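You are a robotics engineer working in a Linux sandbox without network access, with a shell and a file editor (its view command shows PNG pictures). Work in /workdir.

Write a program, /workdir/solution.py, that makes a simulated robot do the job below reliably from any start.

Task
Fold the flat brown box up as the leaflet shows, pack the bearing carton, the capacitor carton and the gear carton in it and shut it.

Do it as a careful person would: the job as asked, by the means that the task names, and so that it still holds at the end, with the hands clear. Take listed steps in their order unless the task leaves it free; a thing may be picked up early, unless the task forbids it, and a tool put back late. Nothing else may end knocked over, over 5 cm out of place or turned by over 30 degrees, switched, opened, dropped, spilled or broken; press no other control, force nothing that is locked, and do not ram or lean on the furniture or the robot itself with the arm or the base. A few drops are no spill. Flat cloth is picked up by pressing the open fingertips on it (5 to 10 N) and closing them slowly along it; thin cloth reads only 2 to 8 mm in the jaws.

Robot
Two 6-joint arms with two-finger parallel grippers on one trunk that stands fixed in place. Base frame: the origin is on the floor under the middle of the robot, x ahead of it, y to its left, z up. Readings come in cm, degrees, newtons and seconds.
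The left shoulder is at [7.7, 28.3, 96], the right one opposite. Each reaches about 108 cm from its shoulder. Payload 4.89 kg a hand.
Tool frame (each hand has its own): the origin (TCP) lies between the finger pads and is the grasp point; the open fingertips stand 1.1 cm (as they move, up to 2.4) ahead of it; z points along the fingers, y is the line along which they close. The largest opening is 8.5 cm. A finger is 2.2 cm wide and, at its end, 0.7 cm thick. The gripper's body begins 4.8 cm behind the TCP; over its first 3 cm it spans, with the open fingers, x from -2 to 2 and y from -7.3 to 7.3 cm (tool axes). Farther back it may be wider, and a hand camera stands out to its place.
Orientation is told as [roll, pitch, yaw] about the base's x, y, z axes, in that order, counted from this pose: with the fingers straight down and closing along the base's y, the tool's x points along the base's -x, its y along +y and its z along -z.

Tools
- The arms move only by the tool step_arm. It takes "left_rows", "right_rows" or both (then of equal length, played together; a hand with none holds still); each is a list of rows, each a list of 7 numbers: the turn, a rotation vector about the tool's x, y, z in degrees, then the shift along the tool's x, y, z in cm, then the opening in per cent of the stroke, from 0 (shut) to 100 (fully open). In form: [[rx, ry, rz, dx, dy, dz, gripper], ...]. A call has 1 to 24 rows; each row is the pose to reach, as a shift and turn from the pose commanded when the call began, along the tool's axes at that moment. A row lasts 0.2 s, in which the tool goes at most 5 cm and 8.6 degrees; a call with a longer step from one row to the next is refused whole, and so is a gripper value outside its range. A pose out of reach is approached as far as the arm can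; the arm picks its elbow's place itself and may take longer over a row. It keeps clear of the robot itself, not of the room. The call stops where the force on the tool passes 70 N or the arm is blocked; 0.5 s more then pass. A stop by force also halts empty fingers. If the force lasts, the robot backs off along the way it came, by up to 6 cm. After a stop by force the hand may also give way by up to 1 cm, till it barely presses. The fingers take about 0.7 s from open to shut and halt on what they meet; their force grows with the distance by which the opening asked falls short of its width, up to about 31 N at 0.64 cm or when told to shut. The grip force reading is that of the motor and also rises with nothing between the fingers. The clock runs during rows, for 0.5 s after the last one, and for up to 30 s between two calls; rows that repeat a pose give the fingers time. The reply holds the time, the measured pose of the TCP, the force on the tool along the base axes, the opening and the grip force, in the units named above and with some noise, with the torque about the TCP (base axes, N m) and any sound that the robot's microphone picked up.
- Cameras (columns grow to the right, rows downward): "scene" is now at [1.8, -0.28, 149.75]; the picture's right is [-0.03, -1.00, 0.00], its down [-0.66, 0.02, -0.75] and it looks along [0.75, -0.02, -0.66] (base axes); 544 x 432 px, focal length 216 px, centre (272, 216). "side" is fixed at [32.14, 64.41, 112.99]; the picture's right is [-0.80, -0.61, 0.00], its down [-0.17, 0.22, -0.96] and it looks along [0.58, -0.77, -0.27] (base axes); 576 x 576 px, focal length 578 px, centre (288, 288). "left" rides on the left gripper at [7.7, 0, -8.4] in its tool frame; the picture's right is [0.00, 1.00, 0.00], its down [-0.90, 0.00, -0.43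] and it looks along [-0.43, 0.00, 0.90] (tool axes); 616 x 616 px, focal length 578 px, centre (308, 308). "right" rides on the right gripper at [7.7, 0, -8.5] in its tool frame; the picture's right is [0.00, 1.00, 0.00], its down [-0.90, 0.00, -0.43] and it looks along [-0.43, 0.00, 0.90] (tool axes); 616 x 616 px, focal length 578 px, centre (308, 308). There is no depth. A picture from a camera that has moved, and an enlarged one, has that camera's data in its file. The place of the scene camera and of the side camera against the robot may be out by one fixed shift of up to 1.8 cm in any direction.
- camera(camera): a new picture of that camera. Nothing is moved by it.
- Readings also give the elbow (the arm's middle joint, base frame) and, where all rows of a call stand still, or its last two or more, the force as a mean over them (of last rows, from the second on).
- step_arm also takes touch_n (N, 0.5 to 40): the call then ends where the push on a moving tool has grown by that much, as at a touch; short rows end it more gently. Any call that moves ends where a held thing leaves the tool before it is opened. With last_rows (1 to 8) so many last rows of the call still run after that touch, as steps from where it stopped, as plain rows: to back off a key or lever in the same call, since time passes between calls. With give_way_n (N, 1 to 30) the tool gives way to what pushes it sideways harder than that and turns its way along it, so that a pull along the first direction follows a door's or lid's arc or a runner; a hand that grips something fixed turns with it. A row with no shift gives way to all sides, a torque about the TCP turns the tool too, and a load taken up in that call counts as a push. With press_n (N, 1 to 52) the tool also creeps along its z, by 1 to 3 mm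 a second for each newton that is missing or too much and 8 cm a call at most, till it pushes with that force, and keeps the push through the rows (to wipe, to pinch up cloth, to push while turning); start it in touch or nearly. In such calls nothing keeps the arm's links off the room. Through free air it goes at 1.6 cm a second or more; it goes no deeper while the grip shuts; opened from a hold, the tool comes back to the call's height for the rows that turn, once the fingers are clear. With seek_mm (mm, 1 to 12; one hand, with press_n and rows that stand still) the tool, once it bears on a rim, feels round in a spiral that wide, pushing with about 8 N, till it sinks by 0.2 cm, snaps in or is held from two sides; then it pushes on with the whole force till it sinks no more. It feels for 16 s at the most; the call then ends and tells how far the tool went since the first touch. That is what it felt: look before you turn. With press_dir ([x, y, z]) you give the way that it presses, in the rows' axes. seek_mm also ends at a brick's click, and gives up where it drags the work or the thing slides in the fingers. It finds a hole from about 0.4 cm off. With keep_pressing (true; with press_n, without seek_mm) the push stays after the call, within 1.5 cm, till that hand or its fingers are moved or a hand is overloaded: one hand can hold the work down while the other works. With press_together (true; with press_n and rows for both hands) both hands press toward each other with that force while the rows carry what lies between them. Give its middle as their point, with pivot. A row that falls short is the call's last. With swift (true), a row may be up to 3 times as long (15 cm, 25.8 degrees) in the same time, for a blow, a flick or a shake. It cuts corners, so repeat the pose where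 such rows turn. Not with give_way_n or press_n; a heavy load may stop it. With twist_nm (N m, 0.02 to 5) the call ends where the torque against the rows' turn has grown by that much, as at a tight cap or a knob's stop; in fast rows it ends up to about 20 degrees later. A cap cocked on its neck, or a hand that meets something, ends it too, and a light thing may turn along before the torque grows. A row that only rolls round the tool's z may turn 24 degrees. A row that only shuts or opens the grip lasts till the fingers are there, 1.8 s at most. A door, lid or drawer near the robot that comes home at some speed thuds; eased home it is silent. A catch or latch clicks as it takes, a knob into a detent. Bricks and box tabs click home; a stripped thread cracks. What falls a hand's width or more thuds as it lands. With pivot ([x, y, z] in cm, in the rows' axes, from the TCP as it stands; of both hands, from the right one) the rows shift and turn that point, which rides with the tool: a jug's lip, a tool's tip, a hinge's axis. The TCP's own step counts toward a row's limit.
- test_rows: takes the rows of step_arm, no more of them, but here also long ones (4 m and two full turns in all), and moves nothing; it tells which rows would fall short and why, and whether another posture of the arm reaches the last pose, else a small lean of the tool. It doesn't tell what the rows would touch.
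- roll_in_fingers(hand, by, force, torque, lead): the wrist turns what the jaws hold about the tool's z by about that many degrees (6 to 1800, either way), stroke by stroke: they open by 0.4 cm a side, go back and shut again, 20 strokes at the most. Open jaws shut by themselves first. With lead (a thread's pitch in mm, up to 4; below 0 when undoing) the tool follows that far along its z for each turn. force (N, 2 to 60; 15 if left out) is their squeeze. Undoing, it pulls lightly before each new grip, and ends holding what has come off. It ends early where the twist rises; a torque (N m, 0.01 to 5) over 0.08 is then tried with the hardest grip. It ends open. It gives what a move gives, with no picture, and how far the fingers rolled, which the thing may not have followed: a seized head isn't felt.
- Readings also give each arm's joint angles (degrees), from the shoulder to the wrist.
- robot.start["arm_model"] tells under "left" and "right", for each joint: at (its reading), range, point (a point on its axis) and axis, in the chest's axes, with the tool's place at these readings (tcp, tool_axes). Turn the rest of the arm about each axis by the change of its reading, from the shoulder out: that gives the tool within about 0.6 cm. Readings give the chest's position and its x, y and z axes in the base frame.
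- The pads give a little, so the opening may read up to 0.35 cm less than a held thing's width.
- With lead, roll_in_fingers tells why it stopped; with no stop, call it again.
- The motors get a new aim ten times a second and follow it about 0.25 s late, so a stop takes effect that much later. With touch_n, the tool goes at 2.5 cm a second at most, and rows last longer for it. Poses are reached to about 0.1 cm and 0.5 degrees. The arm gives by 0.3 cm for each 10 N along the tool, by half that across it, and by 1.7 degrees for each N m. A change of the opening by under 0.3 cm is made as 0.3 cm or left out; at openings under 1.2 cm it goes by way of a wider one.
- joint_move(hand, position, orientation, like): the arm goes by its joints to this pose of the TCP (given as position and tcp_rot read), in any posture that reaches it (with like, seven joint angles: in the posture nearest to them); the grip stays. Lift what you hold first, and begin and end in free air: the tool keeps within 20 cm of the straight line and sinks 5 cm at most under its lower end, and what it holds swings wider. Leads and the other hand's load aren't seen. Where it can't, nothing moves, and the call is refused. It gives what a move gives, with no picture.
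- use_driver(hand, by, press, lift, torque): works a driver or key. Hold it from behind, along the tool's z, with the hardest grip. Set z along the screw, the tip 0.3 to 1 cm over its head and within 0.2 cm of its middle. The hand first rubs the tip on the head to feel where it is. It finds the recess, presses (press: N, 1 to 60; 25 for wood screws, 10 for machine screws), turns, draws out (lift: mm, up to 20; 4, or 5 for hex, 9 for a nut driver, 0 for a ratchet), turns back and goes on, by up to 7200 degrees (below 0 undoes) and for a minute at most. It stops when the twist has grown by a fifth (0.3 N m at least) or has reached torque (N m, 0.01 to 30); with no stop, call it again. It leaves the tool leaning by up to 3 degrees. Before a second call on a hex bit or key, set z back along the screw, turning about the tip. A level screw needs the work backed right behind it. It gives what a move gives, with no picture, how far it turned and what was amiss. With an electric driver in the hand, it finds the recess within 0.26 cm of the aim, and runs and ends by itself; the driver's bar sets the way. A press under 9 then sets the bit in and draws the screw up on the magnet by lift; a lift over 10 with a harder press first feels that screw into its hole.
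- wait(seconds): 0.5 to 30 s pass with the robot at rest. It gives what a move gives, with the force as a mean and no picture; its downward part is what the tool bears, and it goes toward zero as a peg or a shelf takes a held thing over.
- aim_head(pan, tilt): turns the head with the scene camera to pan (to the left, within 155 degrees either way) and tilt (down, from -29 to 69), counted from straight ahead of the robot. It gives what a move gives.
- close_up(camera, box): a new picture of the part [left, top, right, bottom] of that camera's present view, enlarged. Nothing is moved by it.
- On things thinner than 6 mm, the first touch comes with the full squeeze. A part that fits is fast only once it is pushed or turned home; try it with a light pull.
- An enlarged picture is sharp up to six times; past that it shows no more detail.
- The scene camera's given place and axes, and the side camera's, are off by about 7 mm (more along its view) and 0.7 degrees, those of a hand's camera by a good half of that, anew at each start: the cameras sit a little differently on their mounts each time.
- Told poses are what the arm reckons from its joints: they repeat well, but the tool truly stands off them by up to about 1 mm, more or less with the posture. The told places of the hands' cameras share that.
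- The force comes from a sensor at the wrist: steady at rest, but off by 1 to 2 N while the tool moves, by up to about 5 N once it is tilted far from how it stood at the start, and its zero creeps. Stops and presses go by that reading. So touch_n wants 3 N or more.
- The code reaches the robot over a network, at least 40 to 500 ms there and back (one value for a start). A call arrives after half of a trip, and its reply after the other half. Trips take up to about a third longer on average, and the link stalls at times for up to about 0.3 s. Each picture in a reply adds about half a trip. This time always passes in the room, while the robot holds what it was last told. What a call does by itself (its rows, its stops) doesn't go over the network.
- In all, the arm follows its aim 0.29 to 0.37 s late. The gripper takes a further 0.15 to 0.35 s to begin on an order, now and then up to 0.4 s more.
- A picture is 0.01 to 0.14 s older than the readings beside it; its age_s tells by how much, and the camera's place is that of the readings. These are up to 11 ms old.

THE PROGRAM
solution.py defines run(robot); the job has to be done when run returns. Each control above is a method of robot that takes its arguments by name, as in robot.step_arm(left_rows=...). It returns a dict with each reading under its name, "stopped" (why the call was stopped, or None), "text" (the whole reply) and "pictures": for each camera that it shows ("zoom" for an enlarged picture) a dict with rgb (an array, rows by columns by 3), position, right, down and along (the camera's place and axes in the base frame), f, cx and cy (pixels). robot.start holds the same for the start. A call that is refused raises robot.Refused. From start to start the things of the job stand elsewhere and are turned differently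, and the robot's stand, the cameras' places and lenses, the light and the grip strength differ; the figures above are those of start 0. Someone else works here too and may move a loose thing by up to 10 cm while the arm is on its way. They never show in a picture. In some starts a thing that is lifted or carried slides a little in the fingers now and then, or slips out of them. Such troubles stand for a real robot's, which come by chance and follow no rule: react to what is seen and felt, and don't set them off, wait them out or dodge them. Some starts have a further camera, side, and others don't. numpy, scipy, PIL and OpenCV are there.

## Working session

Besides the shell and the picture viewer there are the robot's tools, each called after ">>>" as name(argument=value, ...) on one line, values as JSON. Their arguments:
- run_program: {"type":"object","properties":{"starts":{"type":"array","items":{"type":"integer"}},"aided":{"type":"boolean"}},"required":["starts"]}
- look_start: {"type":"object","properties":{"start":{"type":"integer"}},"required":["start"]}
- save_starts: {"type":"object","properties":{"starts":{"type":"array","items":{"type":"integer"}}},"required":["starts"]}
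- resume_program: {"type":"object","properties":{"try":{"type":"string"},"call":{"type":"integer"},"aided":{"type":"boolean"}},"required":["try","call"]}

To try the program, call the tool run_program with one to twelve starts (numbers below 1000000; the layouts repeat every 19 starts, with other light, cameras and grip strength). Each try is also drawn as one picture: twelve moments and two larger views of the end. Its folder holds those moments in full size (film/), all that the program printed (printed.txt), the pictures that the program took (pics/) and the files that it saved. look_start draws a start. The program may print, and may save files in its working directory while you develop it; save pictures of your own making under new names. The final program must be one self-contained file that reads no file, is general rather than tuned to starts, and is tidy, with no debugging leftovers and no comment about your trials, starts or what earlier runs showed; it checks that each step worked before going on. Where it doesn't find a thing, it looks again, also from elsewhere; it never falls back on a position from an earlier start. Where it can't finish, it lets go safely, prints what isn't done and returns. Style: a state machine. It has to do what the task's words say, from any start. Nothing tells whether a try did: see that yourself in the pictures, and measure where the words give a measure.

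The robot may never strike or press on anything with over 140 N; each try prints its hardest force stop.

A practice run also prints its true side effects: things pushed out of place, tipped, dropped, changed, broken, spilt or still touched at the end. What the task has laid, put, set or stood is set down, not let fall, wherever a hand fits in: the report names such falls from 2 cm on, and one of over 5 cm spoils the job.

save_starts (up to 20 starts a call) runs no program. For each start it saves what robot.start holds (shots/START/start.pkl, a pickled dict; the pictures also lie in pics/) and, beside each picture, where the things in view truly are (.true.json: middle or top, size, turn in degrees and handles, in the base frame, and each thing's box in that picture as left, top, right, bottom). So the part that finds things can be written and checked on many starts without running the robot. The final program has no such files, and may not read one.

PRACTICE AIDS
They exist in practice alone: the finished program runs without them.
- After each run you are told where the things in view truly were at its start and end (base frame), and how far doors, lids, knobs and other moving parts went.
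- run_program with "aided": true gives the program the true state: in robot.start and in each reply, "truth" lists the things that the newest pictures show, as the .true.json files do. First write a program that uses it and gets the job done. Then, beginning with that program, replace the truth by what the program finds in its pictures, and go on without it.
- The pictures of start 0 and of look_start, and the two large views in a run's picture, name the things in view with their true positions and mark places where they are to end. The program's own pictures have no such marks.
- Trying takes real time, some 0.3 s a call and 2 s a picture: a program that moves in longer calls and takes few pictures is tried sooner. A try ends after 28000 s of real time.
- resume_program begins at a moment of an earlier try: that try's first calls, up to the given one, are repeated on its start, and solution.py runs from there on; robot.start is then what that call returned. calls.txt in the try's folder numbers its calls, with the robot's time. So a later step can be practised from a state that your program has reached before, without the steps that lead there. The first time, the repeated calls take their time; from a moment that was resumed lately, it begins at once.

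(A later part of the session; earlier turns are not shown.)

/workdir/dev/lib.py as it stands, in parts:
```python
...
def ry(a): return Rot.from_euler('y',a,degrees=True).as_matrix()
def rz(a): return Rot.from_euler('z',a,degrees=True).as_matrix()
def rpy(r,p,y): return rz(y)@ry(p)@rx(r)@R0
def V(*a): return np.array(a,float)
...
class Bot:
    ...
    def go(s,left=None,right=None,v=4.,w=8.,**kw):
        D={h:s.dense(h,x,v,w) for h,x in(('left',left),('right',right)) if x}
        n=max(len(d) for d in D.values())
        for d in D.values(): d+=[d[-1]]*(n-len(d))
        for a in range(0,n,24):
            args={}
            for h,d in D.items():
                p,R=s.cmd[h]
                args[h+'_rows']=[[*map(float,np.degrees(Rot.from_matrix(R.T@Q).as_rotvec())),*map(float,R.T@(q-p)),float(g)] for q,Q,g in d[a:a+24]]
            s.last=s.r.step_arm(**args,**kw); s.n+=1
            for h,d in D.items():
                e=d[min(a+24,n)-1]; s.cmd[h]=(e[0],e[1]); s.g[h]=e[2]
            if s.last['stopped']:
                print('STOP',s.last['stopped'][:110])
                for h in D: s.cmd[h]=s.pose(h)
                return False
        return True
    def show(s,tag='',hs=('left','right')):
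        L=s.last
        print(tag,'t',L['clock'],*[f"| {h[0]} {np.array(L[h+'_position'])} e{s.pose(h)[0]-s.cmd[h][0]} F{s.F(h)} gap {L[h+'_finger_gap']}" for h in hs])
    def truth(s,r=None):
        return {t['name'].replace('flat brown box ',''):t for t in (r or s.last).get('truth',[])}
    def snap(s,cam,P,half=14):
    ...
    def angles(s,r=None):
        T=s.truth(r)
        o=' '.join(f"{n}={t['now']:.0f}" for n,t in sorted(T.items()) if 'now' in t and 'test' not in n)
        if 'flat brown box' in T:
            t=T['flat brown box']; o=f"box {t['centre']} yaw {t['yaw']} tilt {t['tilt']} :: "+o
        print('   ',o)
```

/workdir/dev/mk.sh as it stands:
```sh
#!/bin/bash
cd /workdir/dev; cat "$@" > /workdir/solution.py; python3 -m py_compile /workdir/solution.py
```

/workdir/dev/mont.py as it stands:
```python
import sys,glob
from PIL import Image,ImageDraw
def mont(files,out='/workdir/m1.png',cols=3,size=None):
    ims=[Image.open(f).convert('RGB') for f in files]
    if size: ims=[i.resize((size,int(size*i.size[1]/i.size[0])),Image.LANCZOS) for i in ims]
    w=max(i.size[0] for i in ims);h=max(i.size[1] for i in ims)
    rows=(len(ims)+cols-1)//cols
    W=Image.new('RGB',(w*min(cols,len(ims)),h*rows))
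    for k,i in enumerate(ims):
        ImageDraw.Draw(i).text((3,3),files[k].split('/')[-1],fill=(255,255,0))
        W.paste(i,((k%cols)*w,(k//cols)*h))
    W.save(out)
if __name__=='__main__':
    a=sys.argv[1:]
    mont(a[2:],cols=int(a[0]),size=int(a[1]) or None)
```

```bash
cd /workdir/dev; head -5 ../runs/005_start4/printed.txt; python3 - <<'E'
s=open('/workdir/dev/lib.py').read()
s=s.replace("""            if s.last['stopped']:
""","""            extra=[l for l in s.last['text'].split('\\n') if not l.startswith(('clock','left_','right_','chest','head','left joints','right joints'))]
            if extra and not s.last['stopped']: print('NOTE',extra)
            if s.last['stopped']:
""")
open('/workdir/dev/lib.py','w').write(s)
E
cat > e3.py <<'E'
def run(robot):
    b=Bot(robot)
    c=V(65.6,4.3,76.0); B=rz(1.2)
    W=lambda u,v,z: c+B@V(u,v,z)
    RR=B@rpy(0,0,0); RL=B@rpy(-30,0,0)
    p,R=b.cmd['left']
    b.go(left=[(p+V(0,0,-0.45),R)]+[(None,None)]*2); b.show('press'); print(b.last['text'])
    b.go(left=[(None,None)]*6,press_n=12,keep_pressing=True,press_dir=list(R.T@V(0,0,-1))); b.show('press2'); print(b.last['text'])
    b.go(right=[(W(-14.8,-3,2.38),RR,0)])
    b.go(right=[(W(-14.0,-3,2.38),RR,0)],v=0.1,touch_n=3); b.show('edge')
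    p,R=b.cmd['right']; u0=(B.T@(p-c))[0]; print('u0',u0)
    b.go(right=[(W(u0+0.2,-3,2.38),RR,0)]+[(None,None)]*2); b.show('push')
    b.angles(b.snap('side',W(-8,0,2),14))
    for a in (5,10,20):
        du=4.8*(1-np.cos(np.radians(a))); dz=4.8*np.sin(np.radians(a))
        b.go(right=[(W(u0+0.2+du,-3,2.38+dz),RR,0)]+[(None,None)]*2,v=0.2); b.show(f'a{a}')
        b.angles(b.snap('side',W(-10,0,2),10))
E
./mk.sh lib.py e3.py
```

```text
press t 42.3 | l [68.46  9.4  78.46] e[-0.01 -0.01  0.36] F[-2.8   1.68  8.51] gap 0.0 | r [50.93  0.95 78.33] e[-0.01  0.    0.01] F[-0.26 -0.48  0.08] gap 0.0
STOP stopped in row 6 (right hand): the force on the tool changed by as much as was asked; the commanded pose now l
edge t 45.0 | l [68.54  9.44 78.53] e[0.07 0.03 0.43] F[-0.1  1.8  2. ] gap 0.0 | r [51.19  0.96 78.36] e[0. 0. 0.] F[-0.3  0.3 -0.2] gap 0.0
u0 -14.476787331282932
push t 46.3 | l [68.51  9.44 78.53] e[0.04 0.03 0.43] F[-0.95  2.33  2.81] gap 0.0 | r [51.35  1.04 78.39] e[-0.04  0.04  0.01] F[-1.8  -0.73  0.09] gap 0.0
```

>>> resume_program(try="004_start4", call=21, aided=true)

```text
start 4: the program ran to its end; ended at 54 s after 13 calls; force stops 0; side effects: spares box is still touched; picture: runs/006_start4/film.png
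truly, at the start (base frame, cm): flat brown box middle [65.6, 4.3, 76.1], turned -179.0 degrees; bearing carton middle [85.7, 20.1, 77.2], turned -81.0 degrees; flat brown box inside top [65.6, 4.2, 76.3], turned -179.0 degrees; capacitor carton middle [83.1, 11.3, 77.3], turned -76.0 degrees; gear carton middle [85.1, 1.7, 77.1], turned -91.0 degrees; flat brown box right lid wing middle [56.0, -16.8, 76.1], turned to 0.0 degrees (shut 90.0, open 0.0); flat brown box right back ear middle [54.8, -6.4, 76.1], turned to 0.0 degrees (shut 90.0, open 0.0); flat brown box lid middle [66.1, -16.3, 76.1], turned to 0.0 degrees (shut 90.0, open 0.0); flat brown box lid flap middle [66.3, -25.9, 76.1], turned to 0.0 degrees (shut 90.0, open 0.0); flat brown box back wall middle [65.9, -6.2, 76.1], turned to -0.0 degrees (shut 90.0, open 0.0); flat brown box inner wall middle [65.3, 20.3, 76.1], turned to 0.0 degrees (shut 90.0, open 0.0); flat brown box right side middle [54.6, 4.1, 76.1], turned to 0.0 degrees (shut 90.0, open 0.0); flat brown box wall top middle [65.3, 17.6, 76.1], turned to -0.0 degrees (shut 90.0, open 0.0); flat brown box left lid wing middle [76.1, -16.4, 76.1], turned to 0.0 degrees (shut 90.0, open 0.0); test block lid middle [82.3, 45.0, 79.0], turned to -0.0 degrees (shut 0.0, open 100.0); flat brown box front wall middle [65.4, 14.9, 76.1], turned to -0.0 degrees (shut 90.0, open 0.0)
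truly, at the end (base frame, cm): flat brown box middle [65.8, 4.3, 76.1], turned -179.0 degrees; bearing carton middle [85.7, 20.1, 77.2], turned -81.0 degrees; flat brown box inside top [65.8, 4.2, 76.3], turned -179.0 degrees; capacitor carton middle [83.1, 11.3, 77.3], turned -76.0 degrees; gear carton middle [85.1, 1.7, 77.1], turned -91.0 degrees; flat brown box right side middle [54.7, 4.1, 76.2], turned to 1.0 degrees (shut 90.0, open 0.0); flat brown box front wall middle [65.5, 14.9, 76.1], turned to 0.0 degrees (shut 90.0, open 0.0); flat brown box right back ear middle [55.0, -6.5, 76.2], turned to 0.0 degrees (shut 90.0, open 0.0); flat brown box wall top middle [65.4, 17.7, 76.2], turned to -0.0 degrees (shut 90.0, open 0.0); flat brown box left side middle [76.8, 4.6, 76.1], turned to 0.0 degrees (shut 90.0, open 0.0); flat brown box left front ear middle [76.5, 15.4, 76.2], turned to 0.0 degrees (shut 90.0, open 0.0); flat brown box inner wall middle [65.4, 20.3, 76.2], turned to -0.0 degrees (shut 90.0, open 0.0); flat brown box right front ear middle [54.4, 14.8, 76.2], turned to 0.0 degrees (shut 90.0, open 0.0); flat brown box back wall middle [66.0, -6.2, 76.1], turned to 0.0 degrees (shut 90.0, open 0.0); flat brown box left back ear middle [77.1, -5.9, 76.1], turned to 0.0 degrees (shut 90.0, open 0.0); flat brown box right lid wing middle [56.2, -16.8, 76.2], turned to 0.0 degrees (shut 90.0, open 0.0)
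truly, parts that move: flat brown box right lid wing turns from 90 (shut) to 0 (open) degrees: 0 at the start, 0 to 0 on the way, 0 at the end; flat brown box right back ear turns from 90 (shut) to 0 (open) degrees: 0 at the start, 0 to 0 on the way, 0 at the end; flat brown box lid turns from 90 (shut) to 0 (open) degrees: 0 at the start, 0 to 0 on the way, 0 at the end; flat brown box lid flap turns from 90 (shut) to 0 (open) degrees: 0 at the start, 0 to 0 on the way, 0 at the end; flat brown box back wall turns from 90 (shut) to 0 (open) degrees: -0 at the start, -0 to -0 on the way, 0 at the end; flat brown box inner wall turns from 90 (shut) to 0 (open) degrees: 0 at the start, 0 to 0 on the way, -0 at the end; flat brown box right side turns from 90 (shut) to 0 (open) degrees: 0 at the start, 0 to 2.9 on the way, 1 at the end; flat brown box wall top turns from 90 (shut) to 0 (open) degrees: -0 at the start, -0 to -0 on the way, -0 at the end
12.0]
left_mean force: [-3.53, 1.75, 11.34]
left_still pressing with: 12
left_moment: [-0.28, 0.02, 0.02]
left_finger_gap: 0.0
left_grip_force: 32.6
left_joint angles: [6.4, 41.4, 0.0, 97.1, 143.0, 60.1, 8.8]
left_elbow: [33.91, 38.2, 127.9]
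right_position: [50.92, 0.95, 78.33]
right_tcp_rot: [0.0, 0.0, 1.0]
right_wrist_force: [-0.3, -0.6, 0.1]
right_mean force: [-0.25, -0.48, 0.07]
right_moment: [0.06, -0.03, 0.02]
right_finger_gap: 0.0
right_grip_force: 32.9
right_joint angles: [31.3, 34.3, 0.0, 102.6, 136.9, 90.0, 30.3]
right_elbow: [26.11, -29.0, 131.11]
left joints allow a turn about the tool's z of: [180.0, -160.0]
chest position: [-0.01, -0.0, 96.0]
chest axes: [[1.0, 0.0, 0.0003], [0.0, 1.0, 0.0], [-0.0003, 0.0, 1.0]]
head pan, tilt: [-0.5, 37.4]
STOP stopped in row 6 (right hand): the force on the tool changed by as much as was asked; the commanded pose now l
edge t 46.9 | l [68.53  9.43 78.43] e[0.06 0.02 0.33] F[-1.6  1.7 11.9] gap 0.0 | r [51.13  0.96 78.38] e[0. 0. 0.] F[ 0.4 -0.2 -0.1] gap 0.0
u0 -14.536774172291418
push t 48.2 | l [68.53  9.43 78.43] e[0.06 0.02 0.33] F[-1.3   2.07 11.55] gap 0.0 | r [51.19  1.   78.41] e[-0.14 -0.    0.03] F[-3.32 -1.34  0.58] gap 0.0
    box [65.7, 4.3, 76.1] yaw -179.0 tilt 0 :: back wall=0 front wall=0 inner wall=-0 left back ear=0 left front ear=0 left side=0 right back ear=0 right front ear=0 right lid wing=0 right side=-0 wall top=-0
a5 t 50.2 | l [68.55  9.43 78.43] e[0.08 0.02 0.33] F[-0.68  2.03 11.46] gap 0.0 | r [51.24  1.04 78.7 ] e[-0.11  0.04 -0.1 ] F[-3.03 -1.19 -1.17] gap 0.0
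    box [65.7, 4.3, 76.1] yaw -179.0 tilt 0 :: back wall=0 front wall=0 inner wall=-0 left back ear=0 left front ear=0 left side=0 right back ear=0 right front ear=0 right lid wing=0 right side=3 wall top=-0
a10 t 52.0 | l [68.55  9.43 78.43] e[0.08 0.02 0.33] F[-0.71  1.95 11.53] gap 0.0 | r [51.41  1.05 79.22] e[0.01 0.05 0.01] F[-0.39 -0.11 -0.21] gap 0.0
    box [65.8, 4.3, 76.1] yaw -179.0 tilt 0 :: back wall=0 front wall=0 inner wall=-0 left back ear=0 left front ear=0 left side=0 right back ear=0 right front ear=0 right lid wing=0 right side=1 wall top=-0
a20 t 54.3 | l [68.55  9.43 78.43] e[0.08 0.02 0.33] F[-0.7   2.02 11.57] gap 0.0 | r [51.61  1.07 80.01] e[-0.01  0.06 -0.01] F[-0.44 -0.19 -0.4 ] gap 0.0
    box [65.8, 4.3, 76.1] yaw -179.0 tilt 0 :: back wall=0 front wall=0 inner wall=-0 left back ear=0 left front ear=0 left side=0 right back ear=0 right front ear=0 right lid wing=0 right side=1 wall top=-0
```

```bash
cd /workdir/dev; cat > e3.py <<'E'
def run(robot):
    b=Bot(robot)
    c=V(65.6,4.3,76.0); B=rz(1.2)
    W=lambda u,v,z: c+B@V(u,v,z)
    RR=B@rpy(0,0,0); RL=B@rpy(-30,0,0)
    p,R=b.cmd['left']
    b.go(left=[(None,None)]*8,press_n=20,keep_pressing=True,press_dir=list(R.T@V(0,0,-1))); b.show('press2')
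    v0=2
    b.go(right=[(W(-14.9,v0,2.40),RR,0)])
    b.go(right=[(W(-14.0,v0,2.40),RR,0)],v=0.1,touch_n=3); b.show('edge')
    p,R=b.cmd['right']; u0=(B.T@(p-c))[0]; print('u0',u0)
    b.go(right=[(W(u0+0.35,v0,2.40),RR,0)]+[(None,None)]*2); b.show('push')
    for a in (5,10,15,20,30,45):
        du=4.8*(1-np.cos(np.radians(a))); dz=4.8*np.sin(np.radians(a))
        b.go(right=[(W(u0+0.35+du,v0,2.40+dz),RR,0)]+[(None,None)]*2,v=0.2); b.show(f'a{a}',['right'])
        b.angles(b.snap('side',W(-10,0,2),10))
E
./mk.sh lib.py e3.py
```

```text
(no output)
```

>>> resume_program(try="004_start4", call=21, aided=true)

```text
start 4: the program ran to its end; ended at 60 s after 17 calls; force stops 0; side effects: spares box is still touched; picture: runs/007_start4/film.png
truly, at the start (base frame, cm): flat brown box middle [65.6, 4.3, 76.1], turned -179.0 degrees; bearing carton middle [85.7, 20.1, 77.2], turned -81.0 degrees; flat brown box inside top [65.6, 4.2, 76.3], turned -179.0 degrees; capacitor carton middle [83.1, 11.3, 77.3], turned -76.0 degrees; gear carton middle [85.1, 1.7, 77.1], turned -91.0 degrees; flat brown box right lid wing middle [56.0, -16.8, 76.1], turned to 0.0 degrees (shut 90.0, open 0.0); flat brown box right back ear middle [54.8, -6.4, 76.1], turned to 0.0 degrees (shut 90.0, open 0.0); flat brown box lid middle [66.1, -16.3, 76.1], turned to 0.0 degrees (shut 90.0, open 0.0); flat brown box lid flap middle [66.3, -25.9, 76.1], turned to 0.0 degrees (shut 90.0, open 0.0); flat brown box back wall middle [65.9, -6.2, 76.1], turned to -0.0 degrees (shut 90.0, open 0.0); flat brown box inner wall middle [65.3, 20.3, 76.1], turned to 0.0 degrees (shut 90.0, open 0.0); flat brown box right side middle [54.6, 4.1, 76.1], turned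 to 0.0 degrees (shut 90.0, open 0.0); flat brown box wall top middle [65.3, 17.6, 76.1], turned to -0.0 degrees (shut 90.0, open 0.0); flat brown box left lid wing middle [76.1, -16.4, 76.1], turned to 0.0 degrees (shut 90.0, open 0.0); test block lid middle [82.3, 45.0, 79.0], turned to -0.0 degrees (shut 0.0, open 100.0); flat brown box front wall middle [65.4, 14.9, 76.1], turned to -0.0 degrees (shut 90.0, open 0.0)
truly, at the end (base frame, cm): flat brown box middle [65.8, 4.3, 76.1], turned -179.0 degrees; bearing carton middle [85.7, 20.1, 77.2], turned -81.0 degrees; flat brown box inside top [65.8, 4.2, 76.3], turned -179.0 degrees; capacitor carton middle [83.1, 11.3, 77.3], turned -76.0 degrees; gear carton middle [85.1, 1.7, 77.1], turned -91.0 degrees; flat brown box right side middle [54.7, 4.1, 76.1], turned to 0.0 degrees (shut 90.0, open 0.0); flat brown box front wall middle [65.5, 14.9, 76.1], turned to 0.0 degrees (shut 90.0, open 0.0); flat brown box wall top middle [65.5, 17.7, 76.2], turned to -0.0 degrees (shut 90.0, open 0.0); flat brown box left side middle [76.8, 4.6, 76.1], turned to 0.0 degrees (shut 90.0, open 0.0); flat brown box left front ear middle [76.6, 15.3, 76.2], turned to 0.0 degrees (shut 90.0, open 0.0); flat brown box right front ear middle [54.5, 14.9, 76.2], turned to 0.0 degrees (shut 90.0, open 0.0); flat brown box inner wall middle [65.4, 20.3, 76.2], turned to -0.0 degrees (shut 90.0, open 0.0); flat brown box right back ear middle [54.9, -6.4, 76.2], turned to 0.0 degrees (shut 90.0, open 0.0); flat brown box back wall middle [66.0, -6.2, 76.1], turned to 0.0 degrees (shut 90.0, open 0.0); flat brown box left back ear middle [77.0, -5.9, 76.1], turned to 0.0 degrees (shut 90.0, open 0.0); flat brown box right lid wing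 middle [56.2, -16.8, 76.2], turned to 0.0 degrees (shut 90.0, open 0.0)
truly, parts that move: flat brown box right lid wing turns from 90 (shut) to 0 (open) degrees: 0 at the start, 0 to 0 on the way, 0 at the end; flat brown box right back ear turns from 90 (shut) to 0 (open) degrees: 0 at the start, 0 to 0 on the way, 0 at the end; flat brown box lid turns from 90 (shut) to 0 (open) degrees: 0 at the start, 0 to 0 on the way, 0 at the end; flat brown box lid flap turns from 90 (shut) to 0 (open) degrees: 0 at the start, 0 to 0 on the way, 0 at the end; flat brown box back wall turns from 90 (shut) to 0 (open) degrees: -0 at the start, -0 to -0 on the way, 0 at the end; flat brown box inner wall turns from 90 (shut) to 0 (open) degrees: 0 at the start, 0 to 0 on the way, -0 at the end; flat brown box right side turns from 90 (shut) to 0 (open) degrees: 0 at the start, 0 to 7.6 on the way, 0 at the end; flat brown box wall top turns from 90 (shut) to 0 (open) degrees: -0 at the start, -0 to -0 on the way, -0 at the end
press2 t 43.3 | l [68.46  9.41 78.39] e[-0.01  0.   -0.16] F[-5.68  2.24 17.15] gap 0.0 | r [50.9   0.95 78.34] e[-0.04  0.    0.02] F[-0.24 -0.48  0.08] gap 0.0
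STOP stopped in row 7 (right hand): the force on the tool changed by as much as was asked; the commanded pose now l
edge t 46.3 | l [68.5   9.41 78.39] e[ 0.03  0.   -0.16] F[-5.7  2.1 21.2] gap 0.0 | r [51.01  5.97 78.43] e[0. 0. 0.] F[-0.5  0.5 -0.4] gap 0.0
u0 -14.551826330692787
push t 47.6 | l [68.57  9.41 78.38] e[ 0.1   0.   -0.17] F[-3.    1.97 19.95] gap 0.0 | r [51.11  6.01 78.36] e[-0.25  0.01 -0.04] F[-7.03 -1.46  1.61] gap 0.0
a5 t 49.3 | r [51.15  6.01 78.67] e[-0.23  0.01 -0.15] F[-6.45 -0.44 -1.49] gap 0.0
    box [65.8, 4.3, 76.1] yaw -179.0 tilt 0 :: back wall=0 front wall=0 inner wall=-0 left back ear=0 left front ear=0 left side=0 right back ear=0 right front ear=0 right lid wing=0 right side=4 wall top=-0
a10 t 51.3 | r [51.19  6.   79.03] e[-0.24 -0.   -0.2 ] F[-5.68 -0.18 -2.36] gap 0.0
    box [65.8, 4.3, 76.1] yaw -179.0 tilt 0 :: back wall=0 front wall=0 inner wall=-0 left back ear=0 left front ear=0 left side=0 right back ear=0 right front ear=0 right lid wing=0 right side=8 wall top=-0
a15 t 53.1 | r [51.51  5.99 79.59] e[-0.01 -0.02 -0.05] F[-0.27 -0.01 -0.39] gap 0.0
    box [65.8, 4.3, 76.1] yaw -179.0 tilt 0 :: back wall=0 front wall=0 inner wall=-0 left back ear=0 left front ear=0 left side=0 right back ear=0 right front ear=0 right lid wing=0 right side=0 wall top=-0
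a20 t 55.0 | r [51.66  6.08 80.04] e[ 0.01  0.07 -0.  ] F[-0.54 -0.07 -0.62] gap 0.0
    box [65.8, 4.3, 76.1] yaw -179.0 tilt 0 :: back wall=0 front wall=0 inner wall=-0 left back ear=0 left front ear=0 left side=0 right back ear=0 right front ear=0 right lid wing=0 right side=0 wall top=-0
a30 t 57.2 | r [52.01  6.1  80.76] e[ 0.01  0.08 -0.04] F[-0.29 -0.21 -0.49] gap 0.0
    box [65.8, 4.3, 76.1] yaw -179.0 tilt 0 :: back wall=0 front wall=0 inner wall=-0 left back ear=0 left front ear=0 left side=0 right back ear=0 right front ear=0 right lid wing=0 right side=0 wall top=-0
a45 t 59.8 | r [52.78  6.04 81.79] e[ 0.02  0.01 -0.  ] F[-0.44  0.15 -0.26] gap 0.0
    box [65.8, 4.3, 76.1] yaw -179.0 tilt 0 :: back wall=0 front wall=0 inner wall=-0 left back ear=0 left front ear=0 left side=0 right back ear=0 right front ear=0 right lid wing=0 right side=0 wall top=-0
```

```bash
cd /workdir/dev; cat > e3.py <<'E'
def run(robot):
    b=Bot(robot)
    c=V(65.6,4.3,76.0); B=rz(1.2)
    W=lambda u,v,z: c+B@V(u,v,z)
    RR=B@rpy(0,0,0); RL=B@rpy(-30,0,0)
    p,R=b.cmd['left']
    b.go(left=[(None,None)]*8,press_n=28,keep_pressing=True,press_dir=list(R.T@V(0,0,-1))); b.show('press2')
    v0=2
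    b.go(right=[(W(-14.9,v0,2.36),RR,0)])
    b.go(right=[(W(-14.0,v0,2.36),RR,0)],v=0.1,touch_n=3); b.show('edge')
    p,R=b.cmd['right']; u0=(B.T@(p-c))[0]; print('u0',u0)
    pre=0.65
    b.go(right=[(W(u0+pre,v0,2.36),RR,0)]+[(None,None)]*2); b.show('push')
    a0=0
    for a1 in (10,20,30,45,60):
        way=[]
        for a in np.linspace(a0,a1,5)[1:]:
            a=np.radians(a)
            way.append((W(u0+4.8-(4.8-pre)*np.cos(a),v0,2.36+(4.8-pre*0.5)*np.sin(a)),RR,0))
        b.go(right=way+[(None,None)]*2); b.show(f'a{a1}',['right']); a0=a1
        b.angles(b.snap('side',W(-10,0,2),7))
E
./mk.sh lib.py e3.py
```

```text
(no output)
```

>>> resume_program(try="004_start4", call=21, aided=true)

```text
start 4: the program ran to its end; ended at 58 s after 15 calls; force stops 0; side effects: spares box is still touched; picture: runs/008_start4/film.png
truly, at the start (base frame, cm): flat brown box middle [65.6, 4.3, 76.1], turned -179.0 degrees; bearing carton middle [85.7, 20.1, 77.2], turned -81.0 degrees; flat brown box inside top [65.6, 4.2, 76.3], turned -179.0 degrees; capacitor carton middle [83.1, 11.3, 77.3], turned -76.0 degrees; gear carton middle [85.1, 1.7, 77.1], turned -91.0 degrees; flat brown box right lid wing middle [56.0, -16.8, 76.1], turned to 0.0 degrees (shut 90.0, open 0.0); flat brown box right back ear middle [54.8, -6.4, 76.1], turned to 0.0 degrees (shut 90.0, open 0.0); flat brown box lid middle [66.1, -16.3, 76.1], turned to 0.0 degrees (shut 90.0, open 0.0); flat brown box lid flap middle [66.3, -25.9, 76.1], turned to 0.0 degrees (shut 90.0, open 0.0); flat brown box back wall middle [65.9, -6.2, 76.1], turned to -0.0 degrees (shut 90.0, open 0.0); flat brown box inner wall middle [65.3, 20.3, 76.1], turned to 0.0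 degrees (shut 90.0, open 0.0); flat brown box right side middle [54.6, 4.1, 76.1], turned to 0.0 degrees (shut 90.0, open 0.0); flat brown box wall top middle [65.3, 17.6, 76.1], turned to -0.0 degrees (shut 90.0, open 0.0); flat brown box left lid wing middle [76.1, -16.4, 76.1], turned to 0.0 degrees (shut 90.0, open 0.0); test block lid middle [82.3, 45.0, 79.0], turned to -0.0 degrees (shut 0.0, open 100.0); flat brown box front wall middle [65.4, 14.9, 76.1], turned to -0.0 degrees (shut 90.0, open 0.0)
truly, at the end (base frame, cm): flat brown box middle [66.0, 4.3, 76.1], turned -179.0 degrees; bearing carton middle [85.7, 20.1, 77.2], turned -81.0 degrees; flat brown box inside top [66.0, 4.2, 76.3], turned -179.0 degrees; capacitor carton middle [83.1, 11.3, 77.3], turned -76.0 degrees; gear carton middle [85.1, 1.7, 77.1], turned -91.0 degrees; flat brown box right side middle [54.9, 4.1, 76.2], turned to 2.1 degrees (shut 90.0, open 0.0); flat brown box front wall middle [65.7, 14.9, 76.2], turned to 0.1 degrees (shut 90.0, open 0.0); flat brown box wall top middle [65.6, 17.6, 76.2], turned to -0.0 degrees (shut 90.0, open 0.0); flat brown box left side middle [77.0, 4.6, 76.2], turned to 0.1 degrees (shut 90.0, open 0.0); flat brown box left front ear middle [76.8, 15.3, 76.2], turned to 0.1 degrees (shut 90.0, open 0.0); flat brown box right front ear middle [54.7, 14.8, 76.2], turned to 0.0 degrees (shut 90.0, open 0.0); flat brown box inner wall middle [65.6, 20.3, 76.2], turned to -0.0 degrees (shut 90.0, open 0.0); flat brown box right back ear middle [55.2, -6.5, 76.2], turned to 0.0 degrees (shut 90.0, open 0.0); flat brown box back wall middle [66.2, -6.2, 76.1], turned to 0.0 degrees (shut 90.0, open 0.0); flat brown box left back ear middle [77.3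, -5.9, 76.2], turned to 0.0 degrees (shut 90.0, open 0.0); flat brown box right lid wing middle [56.4, -16.8, 76.2], turned to -0.0 degrees (shut 90.0, open 0.0)
truly, parts that move: flat brown box right lid wing turns from 90 (shut) to 0 (open) degrees: 0 at the start, 0 to 0 on the way, -0 at the end; flat brown box right back ear turns from 90 (shut) to 0 (open) degrees: 0 at the start, 0 to 0 on the way, 0 at the end; flat brown box lid turns from 90 (shut) to 0 (open) degrees: 0 at the start, 0 to 0 on the way, 0 at the end; flat brown box lid flap turns from 90 (shut) to 0 (open) degrees: 0 at the start, 0 to 0 on the way, 0 at the end; flat brown box back wall turns from 90 (shut) to 0 (open) degrees: -0 at the start, -0 to -0 on the way, 0 at the end; flat brown box inner wall turns from 90 (shut) to 0 (open) degrees: 0 at the start, 0 to 0 on the way, -0 at the end; flat brown box right side turns from 90 (shut) to 0 (open) degrees: 0 at the start, 0 to 15.3 on the way, 2.1 at the end; flat brown box wall top turns from 90 (shut) to 0 (open) degrees: -0 at the start, -0 to -0 on the way, -0 at the end
press2 t 43.3 | l [68.46  9.42 78.37] e[-0.01  0.01 -0.18] F[-7.28  2.73 22.91] gap 0.0 | r [50.89  0.94 78.35] e[-0.05 -0.01  0.03] F[-0.24 -0.48  0.08] gap 0.0
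STOP stopped in row 7 (right hand): the force on the tool changed by as much as was asked; the commanded pose now l
edge t 46.4 | l [68.49  9.41 78.37] e[ 0.02  0.   -0.18] F[-7.1  2.6 27.1] gap 0.0 | r [51.04  6.   78.37] e[0. 0. 0.] F[-1.8 -0.3  0. ] gap 0.0
u0 -14.521204637592039
push t 47.8 | l [68.67  9.47 78.38] e[ 0.2   0.06 -0.17] F[-2.01  3.46 26.91] gap 0.0 | r [51.31  5.97 78.34] e[-0.38 -0.04 -0.02] F[-11.13  -1.64   2.23] gap 0.0
a10 t 49.7 | r [51.4   5.97 78.98] e[-0.35 -0.04 -0.16] F[-9.37 -1.99 -2.1 ] gap 0.0
    box [65.9, 4.3, 76.1] yaw -179.0 tilt 0 :: back wall=0 front wall=0 inner wall=-0 left back ear=0 left front ear=0 left side=0 right back ear=0 right front ear=0 right lid wing=-0 right side=8 wall top=-0
a20 t 51.8 | r [51.56  5.99 79.76] e[-0.38 -0.02 -0.13] F[-10.22  -0.33  -2.33] gap 0.0
    box [66.0, 4.3, 76.1] yaw -179.0 tilt 0 :: back wall=0 front wall=0 inner wall=-0 left back ear=0 left front ear=0 left side=0 right back ear=0 right front ear=0 right lid wing=-0 right side=15 wall top=-0
a30 t 53.9 | r [52.26  6.01 80.55] e[ 0.01 -0.01 -0.05] F[-0.04  0.07 -0.39] gap 0.0
    box [66.0, 4.3, 76.1] yaw -179.0 tilt 0 :: back wall=0 front wall=0 inner wall=-0 left back ear=0 left front ear=0 left side=0 right back ear=0 right front ear=0 right lid wing=-0 right side=2 wall top=-0
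a45 t 55.9 | r [52.88  6.1  81.52] e[-0.03  0.07 -0.  ] F[-0.22 -0.2  -0.41] gap 0.0
    box [66.0, 4.3, 76.1] yaw -179.0 tilt 0 :: back wall=0 front wall=0 inner wall=-0 left back ear=0 left front ear=0 left side=0 right back ear=0 right front ear=0 right lid wing=-0 right side=2 wall top=-0
a60 t 57.9 | r [53.71  6.07 82.19] e[-0.05  0.02 -0.05] F[-0.11 -0.24 -0.51] gap 0.0
    box [66.0, 4.3, 76.1] yaw -179.0 tilt 0 :: back wall=0 front wall=0 inner wall=-0 left back ear=0 left front ear=0 left side=0 right back ear=0 right front ear=0 right lid wing=-0 right side=2 wall top=-0
```

```bash
cd /workdir/dev; cat >> lib.py <<'E'
def tipz(gap): return float(np.interp(gap,[0,1.2,2.53,5.13,7.0,8.51],[2.33,2.35,2.32,1.99,1.53,1.02]))
E
cat > e3.py <<'E'
def run(robot):
    b=Bot(robot)
    c=V(65.6,4.3,76.0); B=rz(1.2)
    W=lambda u,v,z: c+B@V(u,v,z)
    p,R=b.cmd['left']
    b.go(left=[(None,None)]*8,press_n=28,keep_pressing=True,press_dir=list(R.T@V(0,0,-1))); b.show('press2')
    v0=0
    # tool y along -u ; finger B (outer) at +y
    def RB(t): return B@ry(-t)@rpy(0,0,90)
    print(RB(8))
    def at(u,z,t,g=100):
        R=RB(t); gap=8.51*g/100
        return (W(u,v0,z)-R@V(0,gap/2,tipz(gap)),R,g)
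    b.go(right=[(W(-14,-3,8),None,100)])
    b.go(right=[at(-14.2,3,8)]); b.show()
    b.go(right=[at(-14.2,0.6,8)])
    b.go(right=[at(-14.2,-0.3,8)],v=0.1,touch_n=3); b.show('table')
    p,R=b.cmd['right']; z0=(p+R@V(0,4.255,1.02))[2]-76; print('z0',z0)
    z0+=0.03
    b.go(right=[at(-13.0,z0,8)],v=0.1,touch_n=3); b.show('edge')
    p,R=b.cmd['right']; u0=(B.T@(p+R@V(0,4.255,1.02)-c))[0]; print('u0',u0)
    pre=0.6
    b.go(right=[at(u0+pre,z0,8)]+[(None,None)]*2); b.show('push')
    b.angles(b.snap('side',W(-10,0,2),7))
    a0=0
    for a1 in (10,20,30,45,60):
        way=[]
        for a in np.linspace(a0,a1,5)[1:]:
            a=np.radians(a)
            way.append(at(u0+4.8-(4.8-pre)*np.cos(a),z0+(4.8-pre*0.5)*np.sin(a),8))
        b.go(right=way+[(None,None)]*2); b.show(f'a{a1}',['right']); a0=a1
        b.angles(b.snap('side',W(-10,0,2),7))
E
./mk.sh lib.py e3.py
```

```text
(no output)
```

>>> resume_program(try="004_start4", call=21, aided=true)

```text
start 4: the program ran to its end; ended at 67 s after 19 calls; force stops 0; side effects: spares box is still touched; picture: runs/009_start4/film.png
truly, at the start (base frame, cm): flat brown box middle [65.6, 4.3, 76.1], turned -179.0 degrees; bearing carton middle [85.7, 20.1, 77.2], turned -81.0 degrees; flat brown box inside top [65.6, 4.2, 76.3], turned -179.0 degrees; capacitor carton middle [83.1, 11.3, 77.3], turned -76.0 degrees; gear carton middle [85.1, 1.7, 77.1], turned -91.0 degrees; flat brown box right lid wing middle [56.0, -16.8, 76.1], turned to 0.0 degrees (shut 90.0, open 0.0); flat brown box right back ear middle [54.8, -6.4, 76.1], turned to 0.0 degrees (shut 90.0, open 0.0); flat brown box lid middle [66.1, -16.3, 76.1], turned to 0.0 degrees (shut 90.0, open 0.0); flat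 brown box lid flap middle [66.3, -25.9, 76.1], turned to 0.0 degrees (shut 90.0, open 0.0); flat brown box back wall middle [65.9, -6.2, 76.1], turned to -0.0 degrees (shut 90.0, open 0.0); flat brown box inner wall middle [65.3, 20.3, 76.1], turned to 0.0 degrees (shut 90.0, open 0.0); flat brown box right side middle [54.6, 4.1, 76.1], turned to 0.0 degrees (shut 90.0, open 0.0); flat brown box wall top middle [65.3, 17.6, 76.1], turned to -0.0 degrees (shut 90.0, open 0.0); flat brown box left lid wing middle [76.1, -16.4, 76.1], turned to 0.0 degrees (shut 90.0, open 0.0); test block lid middle [82.3, 45.0, 79.0], turned to -0.0 degrees (shut 0.0, open 100.0); flat brown box front wall middle [65.4, 14.9, 76.1], turned to -0.0 degrees (shut 90.0, open 0.0)
truly, at the end (base frame, cm): flat brown box middle [66.0, 4.3, 76.1], turned -178.0 degrees; bearing carton middle [85.7, 20.1, 77.2], turned -81.0 degrees; flat brown box inside top [66.0, 4.1, 76.3], turned -178.0 degrees; capacitor carton middle [83.1, 11.3, 77.3], turned -76.0 degrees; gear carton middle [85.1, 1.7, 77.1], turned -91.0 degrees; flat brown box front wall middle [65.7, 14.9, 76.1], turned to 0.0 degrees (shut 90.0, open 0.0); flat brown box right side middle [54.9, 4.0, 76.1], turned to 0.0 degrees (shut 90.0, open 0.0); flat brown box wall top middle [65.6, 17.6, 76.2], turned to -0.0 degrees (shut 90.0, open 0.0); flat brown box left side middle [77.0, 4.6, 76.1], turned to 0.1 degrees (shut 90.0, open 0.0); flat brown box left front ear middle [76.7, 15.4, 76.2], turned to 0.1 degrees (shut 90.0, open 0.0); flat brown box inner wall middle [65.5, 20.3, 76.2], turned to -0.0 degrees (shut 90.0, open 0.0); flat brown box right back ear middle [55.2, -6.5, 76.2], turned to 0.0 degrees (shut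 90.0, open 0.0); flat brown box right front ear middle [54.6, 14.7, 76.2], turned to 0.0 degrees (shut 90.0, open 0.0); flat brown box back wall middle [66.3, -6.3, 76.1], turned to 0.0 degrees (shut 90.0, open 0.0); flat brown box left back ear middle [77.3, -5.9, 76.2], turned to 0.0 degrees (shut 90.0, open 0.0); flat brown box right lid wing middle [56.5, -16.9, 76.2], turned to -0.0 degrees (shut 90.0, open 0.0)
truly, parts that move: flat brown box right lid wing turns from 90 (shut) to 0 (open) degrees: 0 at the start, 0 to 0 on the way, -0 at the end; flat brown box right back ear turns from 90 (shut) to 0 (open) degrees: 0 at the start, 0 to 0 on the way, 0 at the end; flat brown box lid turns from 90 (shut) to 0 (open) degrees: 0 at the start, 0 to 0 on the way, 0 at the end; flat brown box lid flap turns from 90 (shut) to 0 (open) degrees: 0 at the start, 0 to 0 on the way, 0 at the end; flat brown box back wall turns from 90 (shut) to 0 (open) degrees: -0 at the start, -0 to -0 on the way, 0 at the end; flat brown box inner wall turns from 90 (shut) to 0 (open) degrees: 0 at the start, 0 to 0 on the way, -0 at the end; flat brown box right side turns from 90 (shut) to 0 (open) degrees: 0 at the start, 0 to 7.6 on the way, 0 at the end; flat brown box wall top turns from 90 (shut) to 0 (open) degrees: -0 at the start, -0 to -0 on the way, -0 at the end
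.2] gap 0.0 | r [55.53  4.12 80.59] e[ 0.06  0.03 -0.01] F[-0.1  0.2 -0.5] gap 8.51
STOP stopped in row 9 (right hand): the force on the tool changed by as much as was asked; the commanded pose now l
table t 52.2 | l [68.49  9.41 78.37] e[ 0.02  0.   -0.18] F[-7.3  2.8 27.1] gap 0.0 | r [55.56  4.07 77.65] e[0. 0. 0.] F[-0.5  0.4 -0.4] gap 8.51
z0 0.05485623365484571
STOP stopped in row 12 (right hand): the force on the tool changed by as much as was asked; the commanded pose now 
edge t 55.1 | l [68.5   9.41 78.37] e[ 0.03  0.   -0.18] F[-6.8  2.5 26.7] gap 0.0 | r [56.29  4.15 77.67] e[0. 0. 0.] F[-2.9  0.1 -0.9] gap 8.51
u0 -13.385523855254423
push t 56.4 | l [68.68  9.43 78.38] e[ 0.21  0.02 -0.17] F[-1.39  2.34 26.46] gap 0.0 | r [56.58  4.1  77.65] e[-0.31 -0.02 -0.04] F[-9.87  0.43 -0.1 ] gap 8.56
    box [65.9, 4.3, 76.1] yaw -178.0 tilt 0 :: back wall=0 front wall=0 inner wall=-0 left back ear=0 left front ear=0 left side=0 right back ear=0 right front ear=0 right lid wing=-0 right side=0 wall top=-0
a10 t 58.6 | r [56.65  4.08 78.3 ] e[-0.3  -0.04 -0.17] F[-9.63 -0.05 -1.59] gap 8.56
    box [65.9, 4.3, 76.1] yaw -178.0 tilt 0 :: back wall=0 front wall=0 inner wall=-0 left back ear=0 left front ear=0 left side=0 right back ear=0 right front ear=0 right lid wing=-0 right side=8 wall top=-0
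a20 t 60.6 | r [57.12  4.06 79.19] e[-0.02 -0.06 -0.04] F[-0.63  0.23 -0.59] gap 8.51
    box [66.0, 4.3, 76.1] yaw -178.0 tilt 0 :: back wall=0 front wall=0 inner wall=-0 left back ear=0 left front ear=0 left side=0 right back ear=0 right front ear=0 right lid wing=-0 right side=0 wall top=-0
a30 t 62.6 | r [57.43  4.15 79.87] e[-0.02  0.02 -0.07] F[-0.16  0.27 -0.6 ] gap 8.51
    box [66.0, 4.3, 76.1] yaw -178.0 tilt 0 :: back wall=0 front wall=0 inner wall=-0 left back ear=0 left front ear=0 left side=0 right back ear=0 right front ear=0 right lid wing=-0 right side=0 wall top=-0
a45 t 64.7 | r [58.12  4.12 80.8 ] e[ 0.   -0.02 -0.07] F[ 0.09  0.31 -0.56] gap 8.51
    box [66.0, 4.3, 76.1] yaw -178.0 tilt 0 :: back wall=0 front wall=0 inner wall=-0 left back ear=0 left front ear=0 left side=0 right back ear=0 right front ear=0 right lid wing=-0 right side=0 wall top=-0
a60 t 66.7 | r [59.    4.11 81.52] e[ 0.01 -0.05 -0.06] F[-0.3   0.24 -0.52] gap 8.51
    box [66.0, 4.3, 76.1] yaw -178.0 tilt 0 :: back wall=0 front wall=0 inner wall=-0 left back ear=0 left front ear=0 left side=0 right back ear=0 right front ear=0 right lid wing=-0 right side=0 wall top=-0
```

```bash
cd /workdir/dev; cat > e4.py <<'E'
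def run(robot):
    b=Bot(robot)
    c=V(65.6,4.3,76.0); B=rz(1.2)
    W=lambda u,v,z: c+B@V(u,v,z)
    p,R=b.cmd['left']
    b.go(right=[(W(-20,-12,12),None,0)])
    dn=list(R.T@V(0,0,-1))
    b.go(left=[(None,None)]*4+[(p+V(-8.2,0,0),R)],v=0.5,press_n=8,press_dir=dn); b.show('drag')
    b.go(left=[(None,None)]*8,press_n=25,keep_pressing=True,press_dir=dn); b.show('press2')
    r=b.snap('scene',W(-10,0,2),20); b.angles(r)
    t=b.truth(r)['flat brown box']; c=V(*t['centre'][:2],76); B=rz(t['yaw']+180)
    RR=B@ry(-45)@rpy(0,0,90)
    at=lambda u,z:(W(u,0,z)-RR@V(0,0,2.33),RR,0)
    b.go(right=[at(-18,5),at(-17,-2),at(-12,-2)]); b.show()
    def tip(a,r=3.6):
        a=np.radians(a); n=V(-np.sin(a),-np.cos(a)); d=V(-np.cos(a),np.sin(a))
        # support of the tip's two corners toward the flap
        cs=[V(.7*.707,.7*.707)*s for s in(1,-1)]
        off=max(-k@n for k in cs)
        q=V(-8.65,.15)+r*d+(0.15+off)*n
        return at(*q)
    def back(a1):
        b.go(right=[tip(a) for a in np.arange(a1,-15,-8)],v=1)
    for a1 in (30,60,90,120):
        b.go(right=[tip(a) for a in np.arange(-6,a1+1,6)]+[(None,None)]*3,v=1); b.show(f'a{a1}',['right'])
        b.angles(b.snap('side',W(-10,0,2),7))
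        back(a1); b.show('back',['right'])
        b.angles(b.snap('side',W(-10,0,2),7))
    b.last=robot.wait(seconds=20)
    b.angles(b.snap('side',W(-10,0,2),7))
E
./mk.sh lib.py e4.py
```

```text
(no output)
```

>>> resume_program(try="004_start4", call=21, aided=true)

```text
start 4: the program ran to its end; ended at 106 s after 26 calls; force stops 0; side effects: bench is still touched; spares box is still touched; picture: runs/010_start4/film.png
truly, at the start (base frame, cm): flat brown box middle [65.6, 4.3, 76.1], turned -179.0 degrees; bearing carton middle [85.7, 20.1, 77.2], turned -81.0 degrees; flat brown box inside top [65.6, 4.2, 76.3], turned -179.0 degrees; capacitor carton middle [83.1, 11.3, 77.3], turned -76.0 degrees; gear carton middle [85.1, 1.7, 77.1], turned -91.0 degrees; flat brown box right lid wing middle [56.0, -16.8, 76.1], turned to 0.0 degrees (shut 90.0, open 0.0); flat brown box right back ear middle [54.8, -6.4, 76.1], turned to 0.0 degrees (shut 90.0, open 0.0); flat brown box lid middle [66.1, -16.3, 76.1], turned to 0.0 degrees (shut 90.0, open 0.0); flat brown box lid flap middle [66.3, -25.9, 76.1], turned to 0.0 degrees (shut 90.0, open 0.0); flat brown box back wall middle [65.9, -6.2, 76.1], turned to -0.0 degrees (shut 90.0, open 0.0); flat brown box inner wall middle [65.3, 20.3, 76.1], turned to 0.0 degrees (shut 90.0, open 0.0); flat brown box right side middle [54.6, 4.1, 76.1], turned to 0.0 degrees (shut 90.0, open 0.0); flat brown box wall top middle [65.3, 17.6, 76.1], turned to -0.0 degrees (shut 90.0, open 0.0); flat brown box left lid wing middle [76.1, -16.4, 76.1], turned to 0.0 degrees (shut 90.0, open 0.0); test block lid middle [82.3, 45.0, 79.0], turned to -0.0 degrees (shut 0.0, open 100.0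); flat brown box front wall middle [65.4, 14.9, 76.1], turned to -0.0 degrees (shut 90.0, open 0.0)
truly, at the end (base frame, cm): flat brown box middle [61.1, 4.1, 76.1], turned -173.0 degrees; bearing carton middle [85.7, 20.1, 77.2], turned -81.0 degrees; flat brown box inside top [61.1, 3.9, 76.3], turned -173.0 degrees; capacitor carton middle [83.1, 11.3, 77.3], turned -76.0 degrees; gear carton middle [85.1, 1.7, 77.1], turned -91.0 degrees; flat brown box right side middle [51.1, 2.9, 78.1], turned to 54.6 degrees (shut 90.0, open 0.0); flat brown box front wall middle [59.9, 14.6, 76.2], turned to 0.8 degrees (shut 90.0, open 0.0); flat brown box wall top middle [59.5, 17.3, 76.2], turned to -0.0 degrees (shut 90.0, open 0.0); flat brown box inner wall middle [59.2, 20.0, 76.3], turned to -0.0 degrees (shut 90.0, open 0.0); flat brown box right front ear middle [49.9, 13.6, 78.1], turned to 0.0 degrees (shut 90.0, open 0.0); flat brown box right back ear middle [52.4, -7.5, 78.1], turned to 0.2 degrees (shut 90.0, open 0.0); flat brown box left front ear middle [70.8, 16.1, 76.2], turned to 0.0 degrees (shut 90.0, open 0.0); flat brown box left side middle [72.1, 5.4, 76.2], turned to 0.2 degrees (shut 90.0, open 0.0); flat brown box back wall middle [62.4, -6.4, 76.1], turned to 0.0 degrees (shut 90.0, open 0.0); flat brown box left back ear middle [73.3, -5.0, 76.2], turned to 0.1 degrees (shut 90.0, open 0.0); flat brown box right lid wing middle [53.6, -17.9, 76.2], turned to 0.1 degrees (shut 90.0, open 0.0)
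truly, parts that move: flat brown box right lid wing turns from 90 (shut) to 0 (open) degrees: 0 at the start, 0 to 0.1 on the way, 0.1 at the end; flat brown box right back ear turns from 90 (shut) to 0 (open) degrees: 0 at the start, 0 to 0.2 on the way, 0.2 at the end; flat brown box lid turns from 90 (shut) to 0 (open) degrees: 0 at the start, 0 to 0 on the way, 0 at the end; flat brown box lid flap turns from 90 (shut) to 0 (open) degrees: 0 at the start, 0 to 0 on the way, 0 at the end; flat brown box back wall turns from 90 (shut) to 0 (open) degrees: -0 at the start, -0 to -0 on the way, 0 at the end; flat brown box inner wall turns from 90 (shut) to 0 (open) degrees: 0 at the start, 0 to 0 on the way, -0 at the end; flat brown box right side turns from 90 (shut) to 0 (open) degrees: 0 at the start, 0 to 103 on the way, 54.6 at the end; flat brown box wall top turns from 90 (shut) to 0 (open) degrees: -0 at the start, -0 to -0 on the way, -0 at the end
.82 -5.94] gap 0.0
    box [60.3, 3.9, 76.1] yaw -174.0 tilt 0 :: back wall=0 front wall=0 inner wall=-0 left back ear=0 left front ear=0 left side=0 right back ear=0 right front ear=0 right lid wing=0 right side=41 wall top=-0
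back t 59.1 | r [45.87  2.69 77.09] e[-0.64 -0.01  0.46] F[-18.4   0.7   8.4] gap 0.0
    box [60.3, 3.9, 76.1] yaw -174.0 tilt 0 :: back wall=0 front wall=0 inner wall=-0 left back ear=0 left front ear=0 left side=0 right back ear=0 right front ear=0 right lid wing=0 right side=21 wall top=-0
a60 t 63.0 | r [47.37  2.79 80.48] e[-0.07  0.01 -0.02] F[-3.11  2.02 -4.17] gap 0.0
    box [60.3, 3.9, 76.1] yaw -174.0 tilt 0 :: back wall=0 front wall=0 inner wall=-0 left back ear=0 left front ear=0 left side=0 right back ear=0 right front ear=0 right lid wing=0 right side=62 wall top=-0
back t 65.8 | r [45.87  2.75 76.88] e[-0.67  0.04  0.35] F[-17.9   1.2   9.6] gap 0.0
    box [60.3, 3.9, 76.1] yaw -174.0 tilt 0 :: back wall=0 front wall=0 inner wall=-0 left back ear=0 left front ear=0 left side=0 right back ear=0 right front ear=0 right lid wing=0 right side=30 wall top=-0
a90 t 70.6 | r [49.16  2.95 81.42] e[-0.14  0.    0.02] F[-4.37  1.37 -2.98] gap 0.0
    box [60.3, 3.9, 76.1] yaw -174.0 tilt 0 :: back wall=0 front wall=0 inner wall=-0 left back ear=0 left front ear=0 left side=0 right back ear=0 right front ear=0 right lid wing=0 right side=85 wall top=-0
back t 74.3 | r [45.84  2.54 76.67] e[-0.74 -0.17  0.24] F[-23.5  -6.3   3.9] gap 0.0
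    box [61.3, 4.2, 76.1] yaw -173.0 tilt 0 :: back wall=0 front wall=1 inner wall=-0 left back ear=0 left front ear=0 left side=0 right back ear=0 right front ear=0 right lid wing=0 right side=1 wall top=-0
a120 t 80.8 | r [51.36  3.15 81.28] e[-0.09  0.02  0.2 ] F[-4.05  1.72  0.97] gap 0.0
    box [61.2, 4.2, 76.1] yaw -173.0 tilt 0 :: back wall=0 front wall=1 inner wall=-0 left back ear=0 left front ear=0 left side=0 right back ear=0 right front ear=0 right lid wing=0 right side=103 wall top=-0
back t 85.1 | r [45.87  2.7  77.18] e[-0.6   0.    0.45] F[-17.9  -0.2   9.7] gap 0.0
    box [61.2, 4.1, 76.1] yaw -173.0 tilt 0 :: back wall=0 front wall=1 inner wall=-0 left back ear=0 left front ear=0 left side=0 right back ear=0 right front ear=0 right lid wing=0 right side=55 wall top=-0
    box [61.1, 4.1, 76.1] yaw -173.0 tilt 0 :: back wall=0 front wall=1 inner wall=-0 left back ear=0 left front ear=0 left side=0 right back ear=0 right front ear=0 right lid wing=0 right side=55 wall top=-0
```

```bash
cd /workdir; cut -c1-200 runs/010_start4/printed.txt | head -8; python3 dev/mont.py 4 400 runs/010_start4/pics/*zoom.png
```

```text
drag t 47.4 | l [60.44  9.38 78.48] e[ 0.17 -0.03 -0.07] F[2.4 2.6 7.7] gap 0.0 | r [45.82 -8.16 87.97] e[-0.04 -0.04 -0.03] F[ 0.2  0.1 -0.6] gap 0.0
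press2 t 49.7 | l [60.41  9.42 78.38] e[ 0.14  0.01 -0.17] F[-0.62  1.81 22.42] gap 0.0 | r [45.79 -8.17 87.99] e[-0.07 -0.05 -0.01] F[-0.04  0.08 -0.68] gap 0.0
    box [60.2, 3.9, 76.1] yaw -175.0 tilt 0 :: back wall=0 front wall=0 inner wall=-0 left back ear=0 left front ear=0 left side=0 right back ear=0 right front ear=0 right lid wing=0 right side=0 wall
 t 54.0 | l [60.45  9.44 78.38] e[ 0.18  0.03 -0.17] F[ 0.9  2.1 23.9] gap 0.0 | r [45.88  2.66 75.54] e[-0.72 -0.05 -0.11] F[-23.5  -0.7  -3.1] gap 0.0
a30 t 57.0 | r [46.4   2.63 78.83] e[-0.02 -0.06 -0.05] F[-2.18  1.82 -5.94] gap 0.0
    box [60.3, 3.9, 76.1] yaw -174.0 tilt 0 :: back wall=0 front wall=0 inner wall=-0 left back ear=0 left front ear=0 left side=0 right back ear=0 right front ear=0 right lid wing=0 right side=41 wal
back t 59.1 | r [45.87  2.69 77.09] e[-0.64 -0.01  0.46] F[-18.4   0.7   8.4] gap 0.0
    box [60.3, 3.9, 76.1] yaw -174.0 tilt 0 :: back wall=0 front wall=0 inner wall=-0 left back ear=0 left front ear=0 left side=0 right back ear=0 right front ear=0 right lid wing=0 right side=21 wal
```

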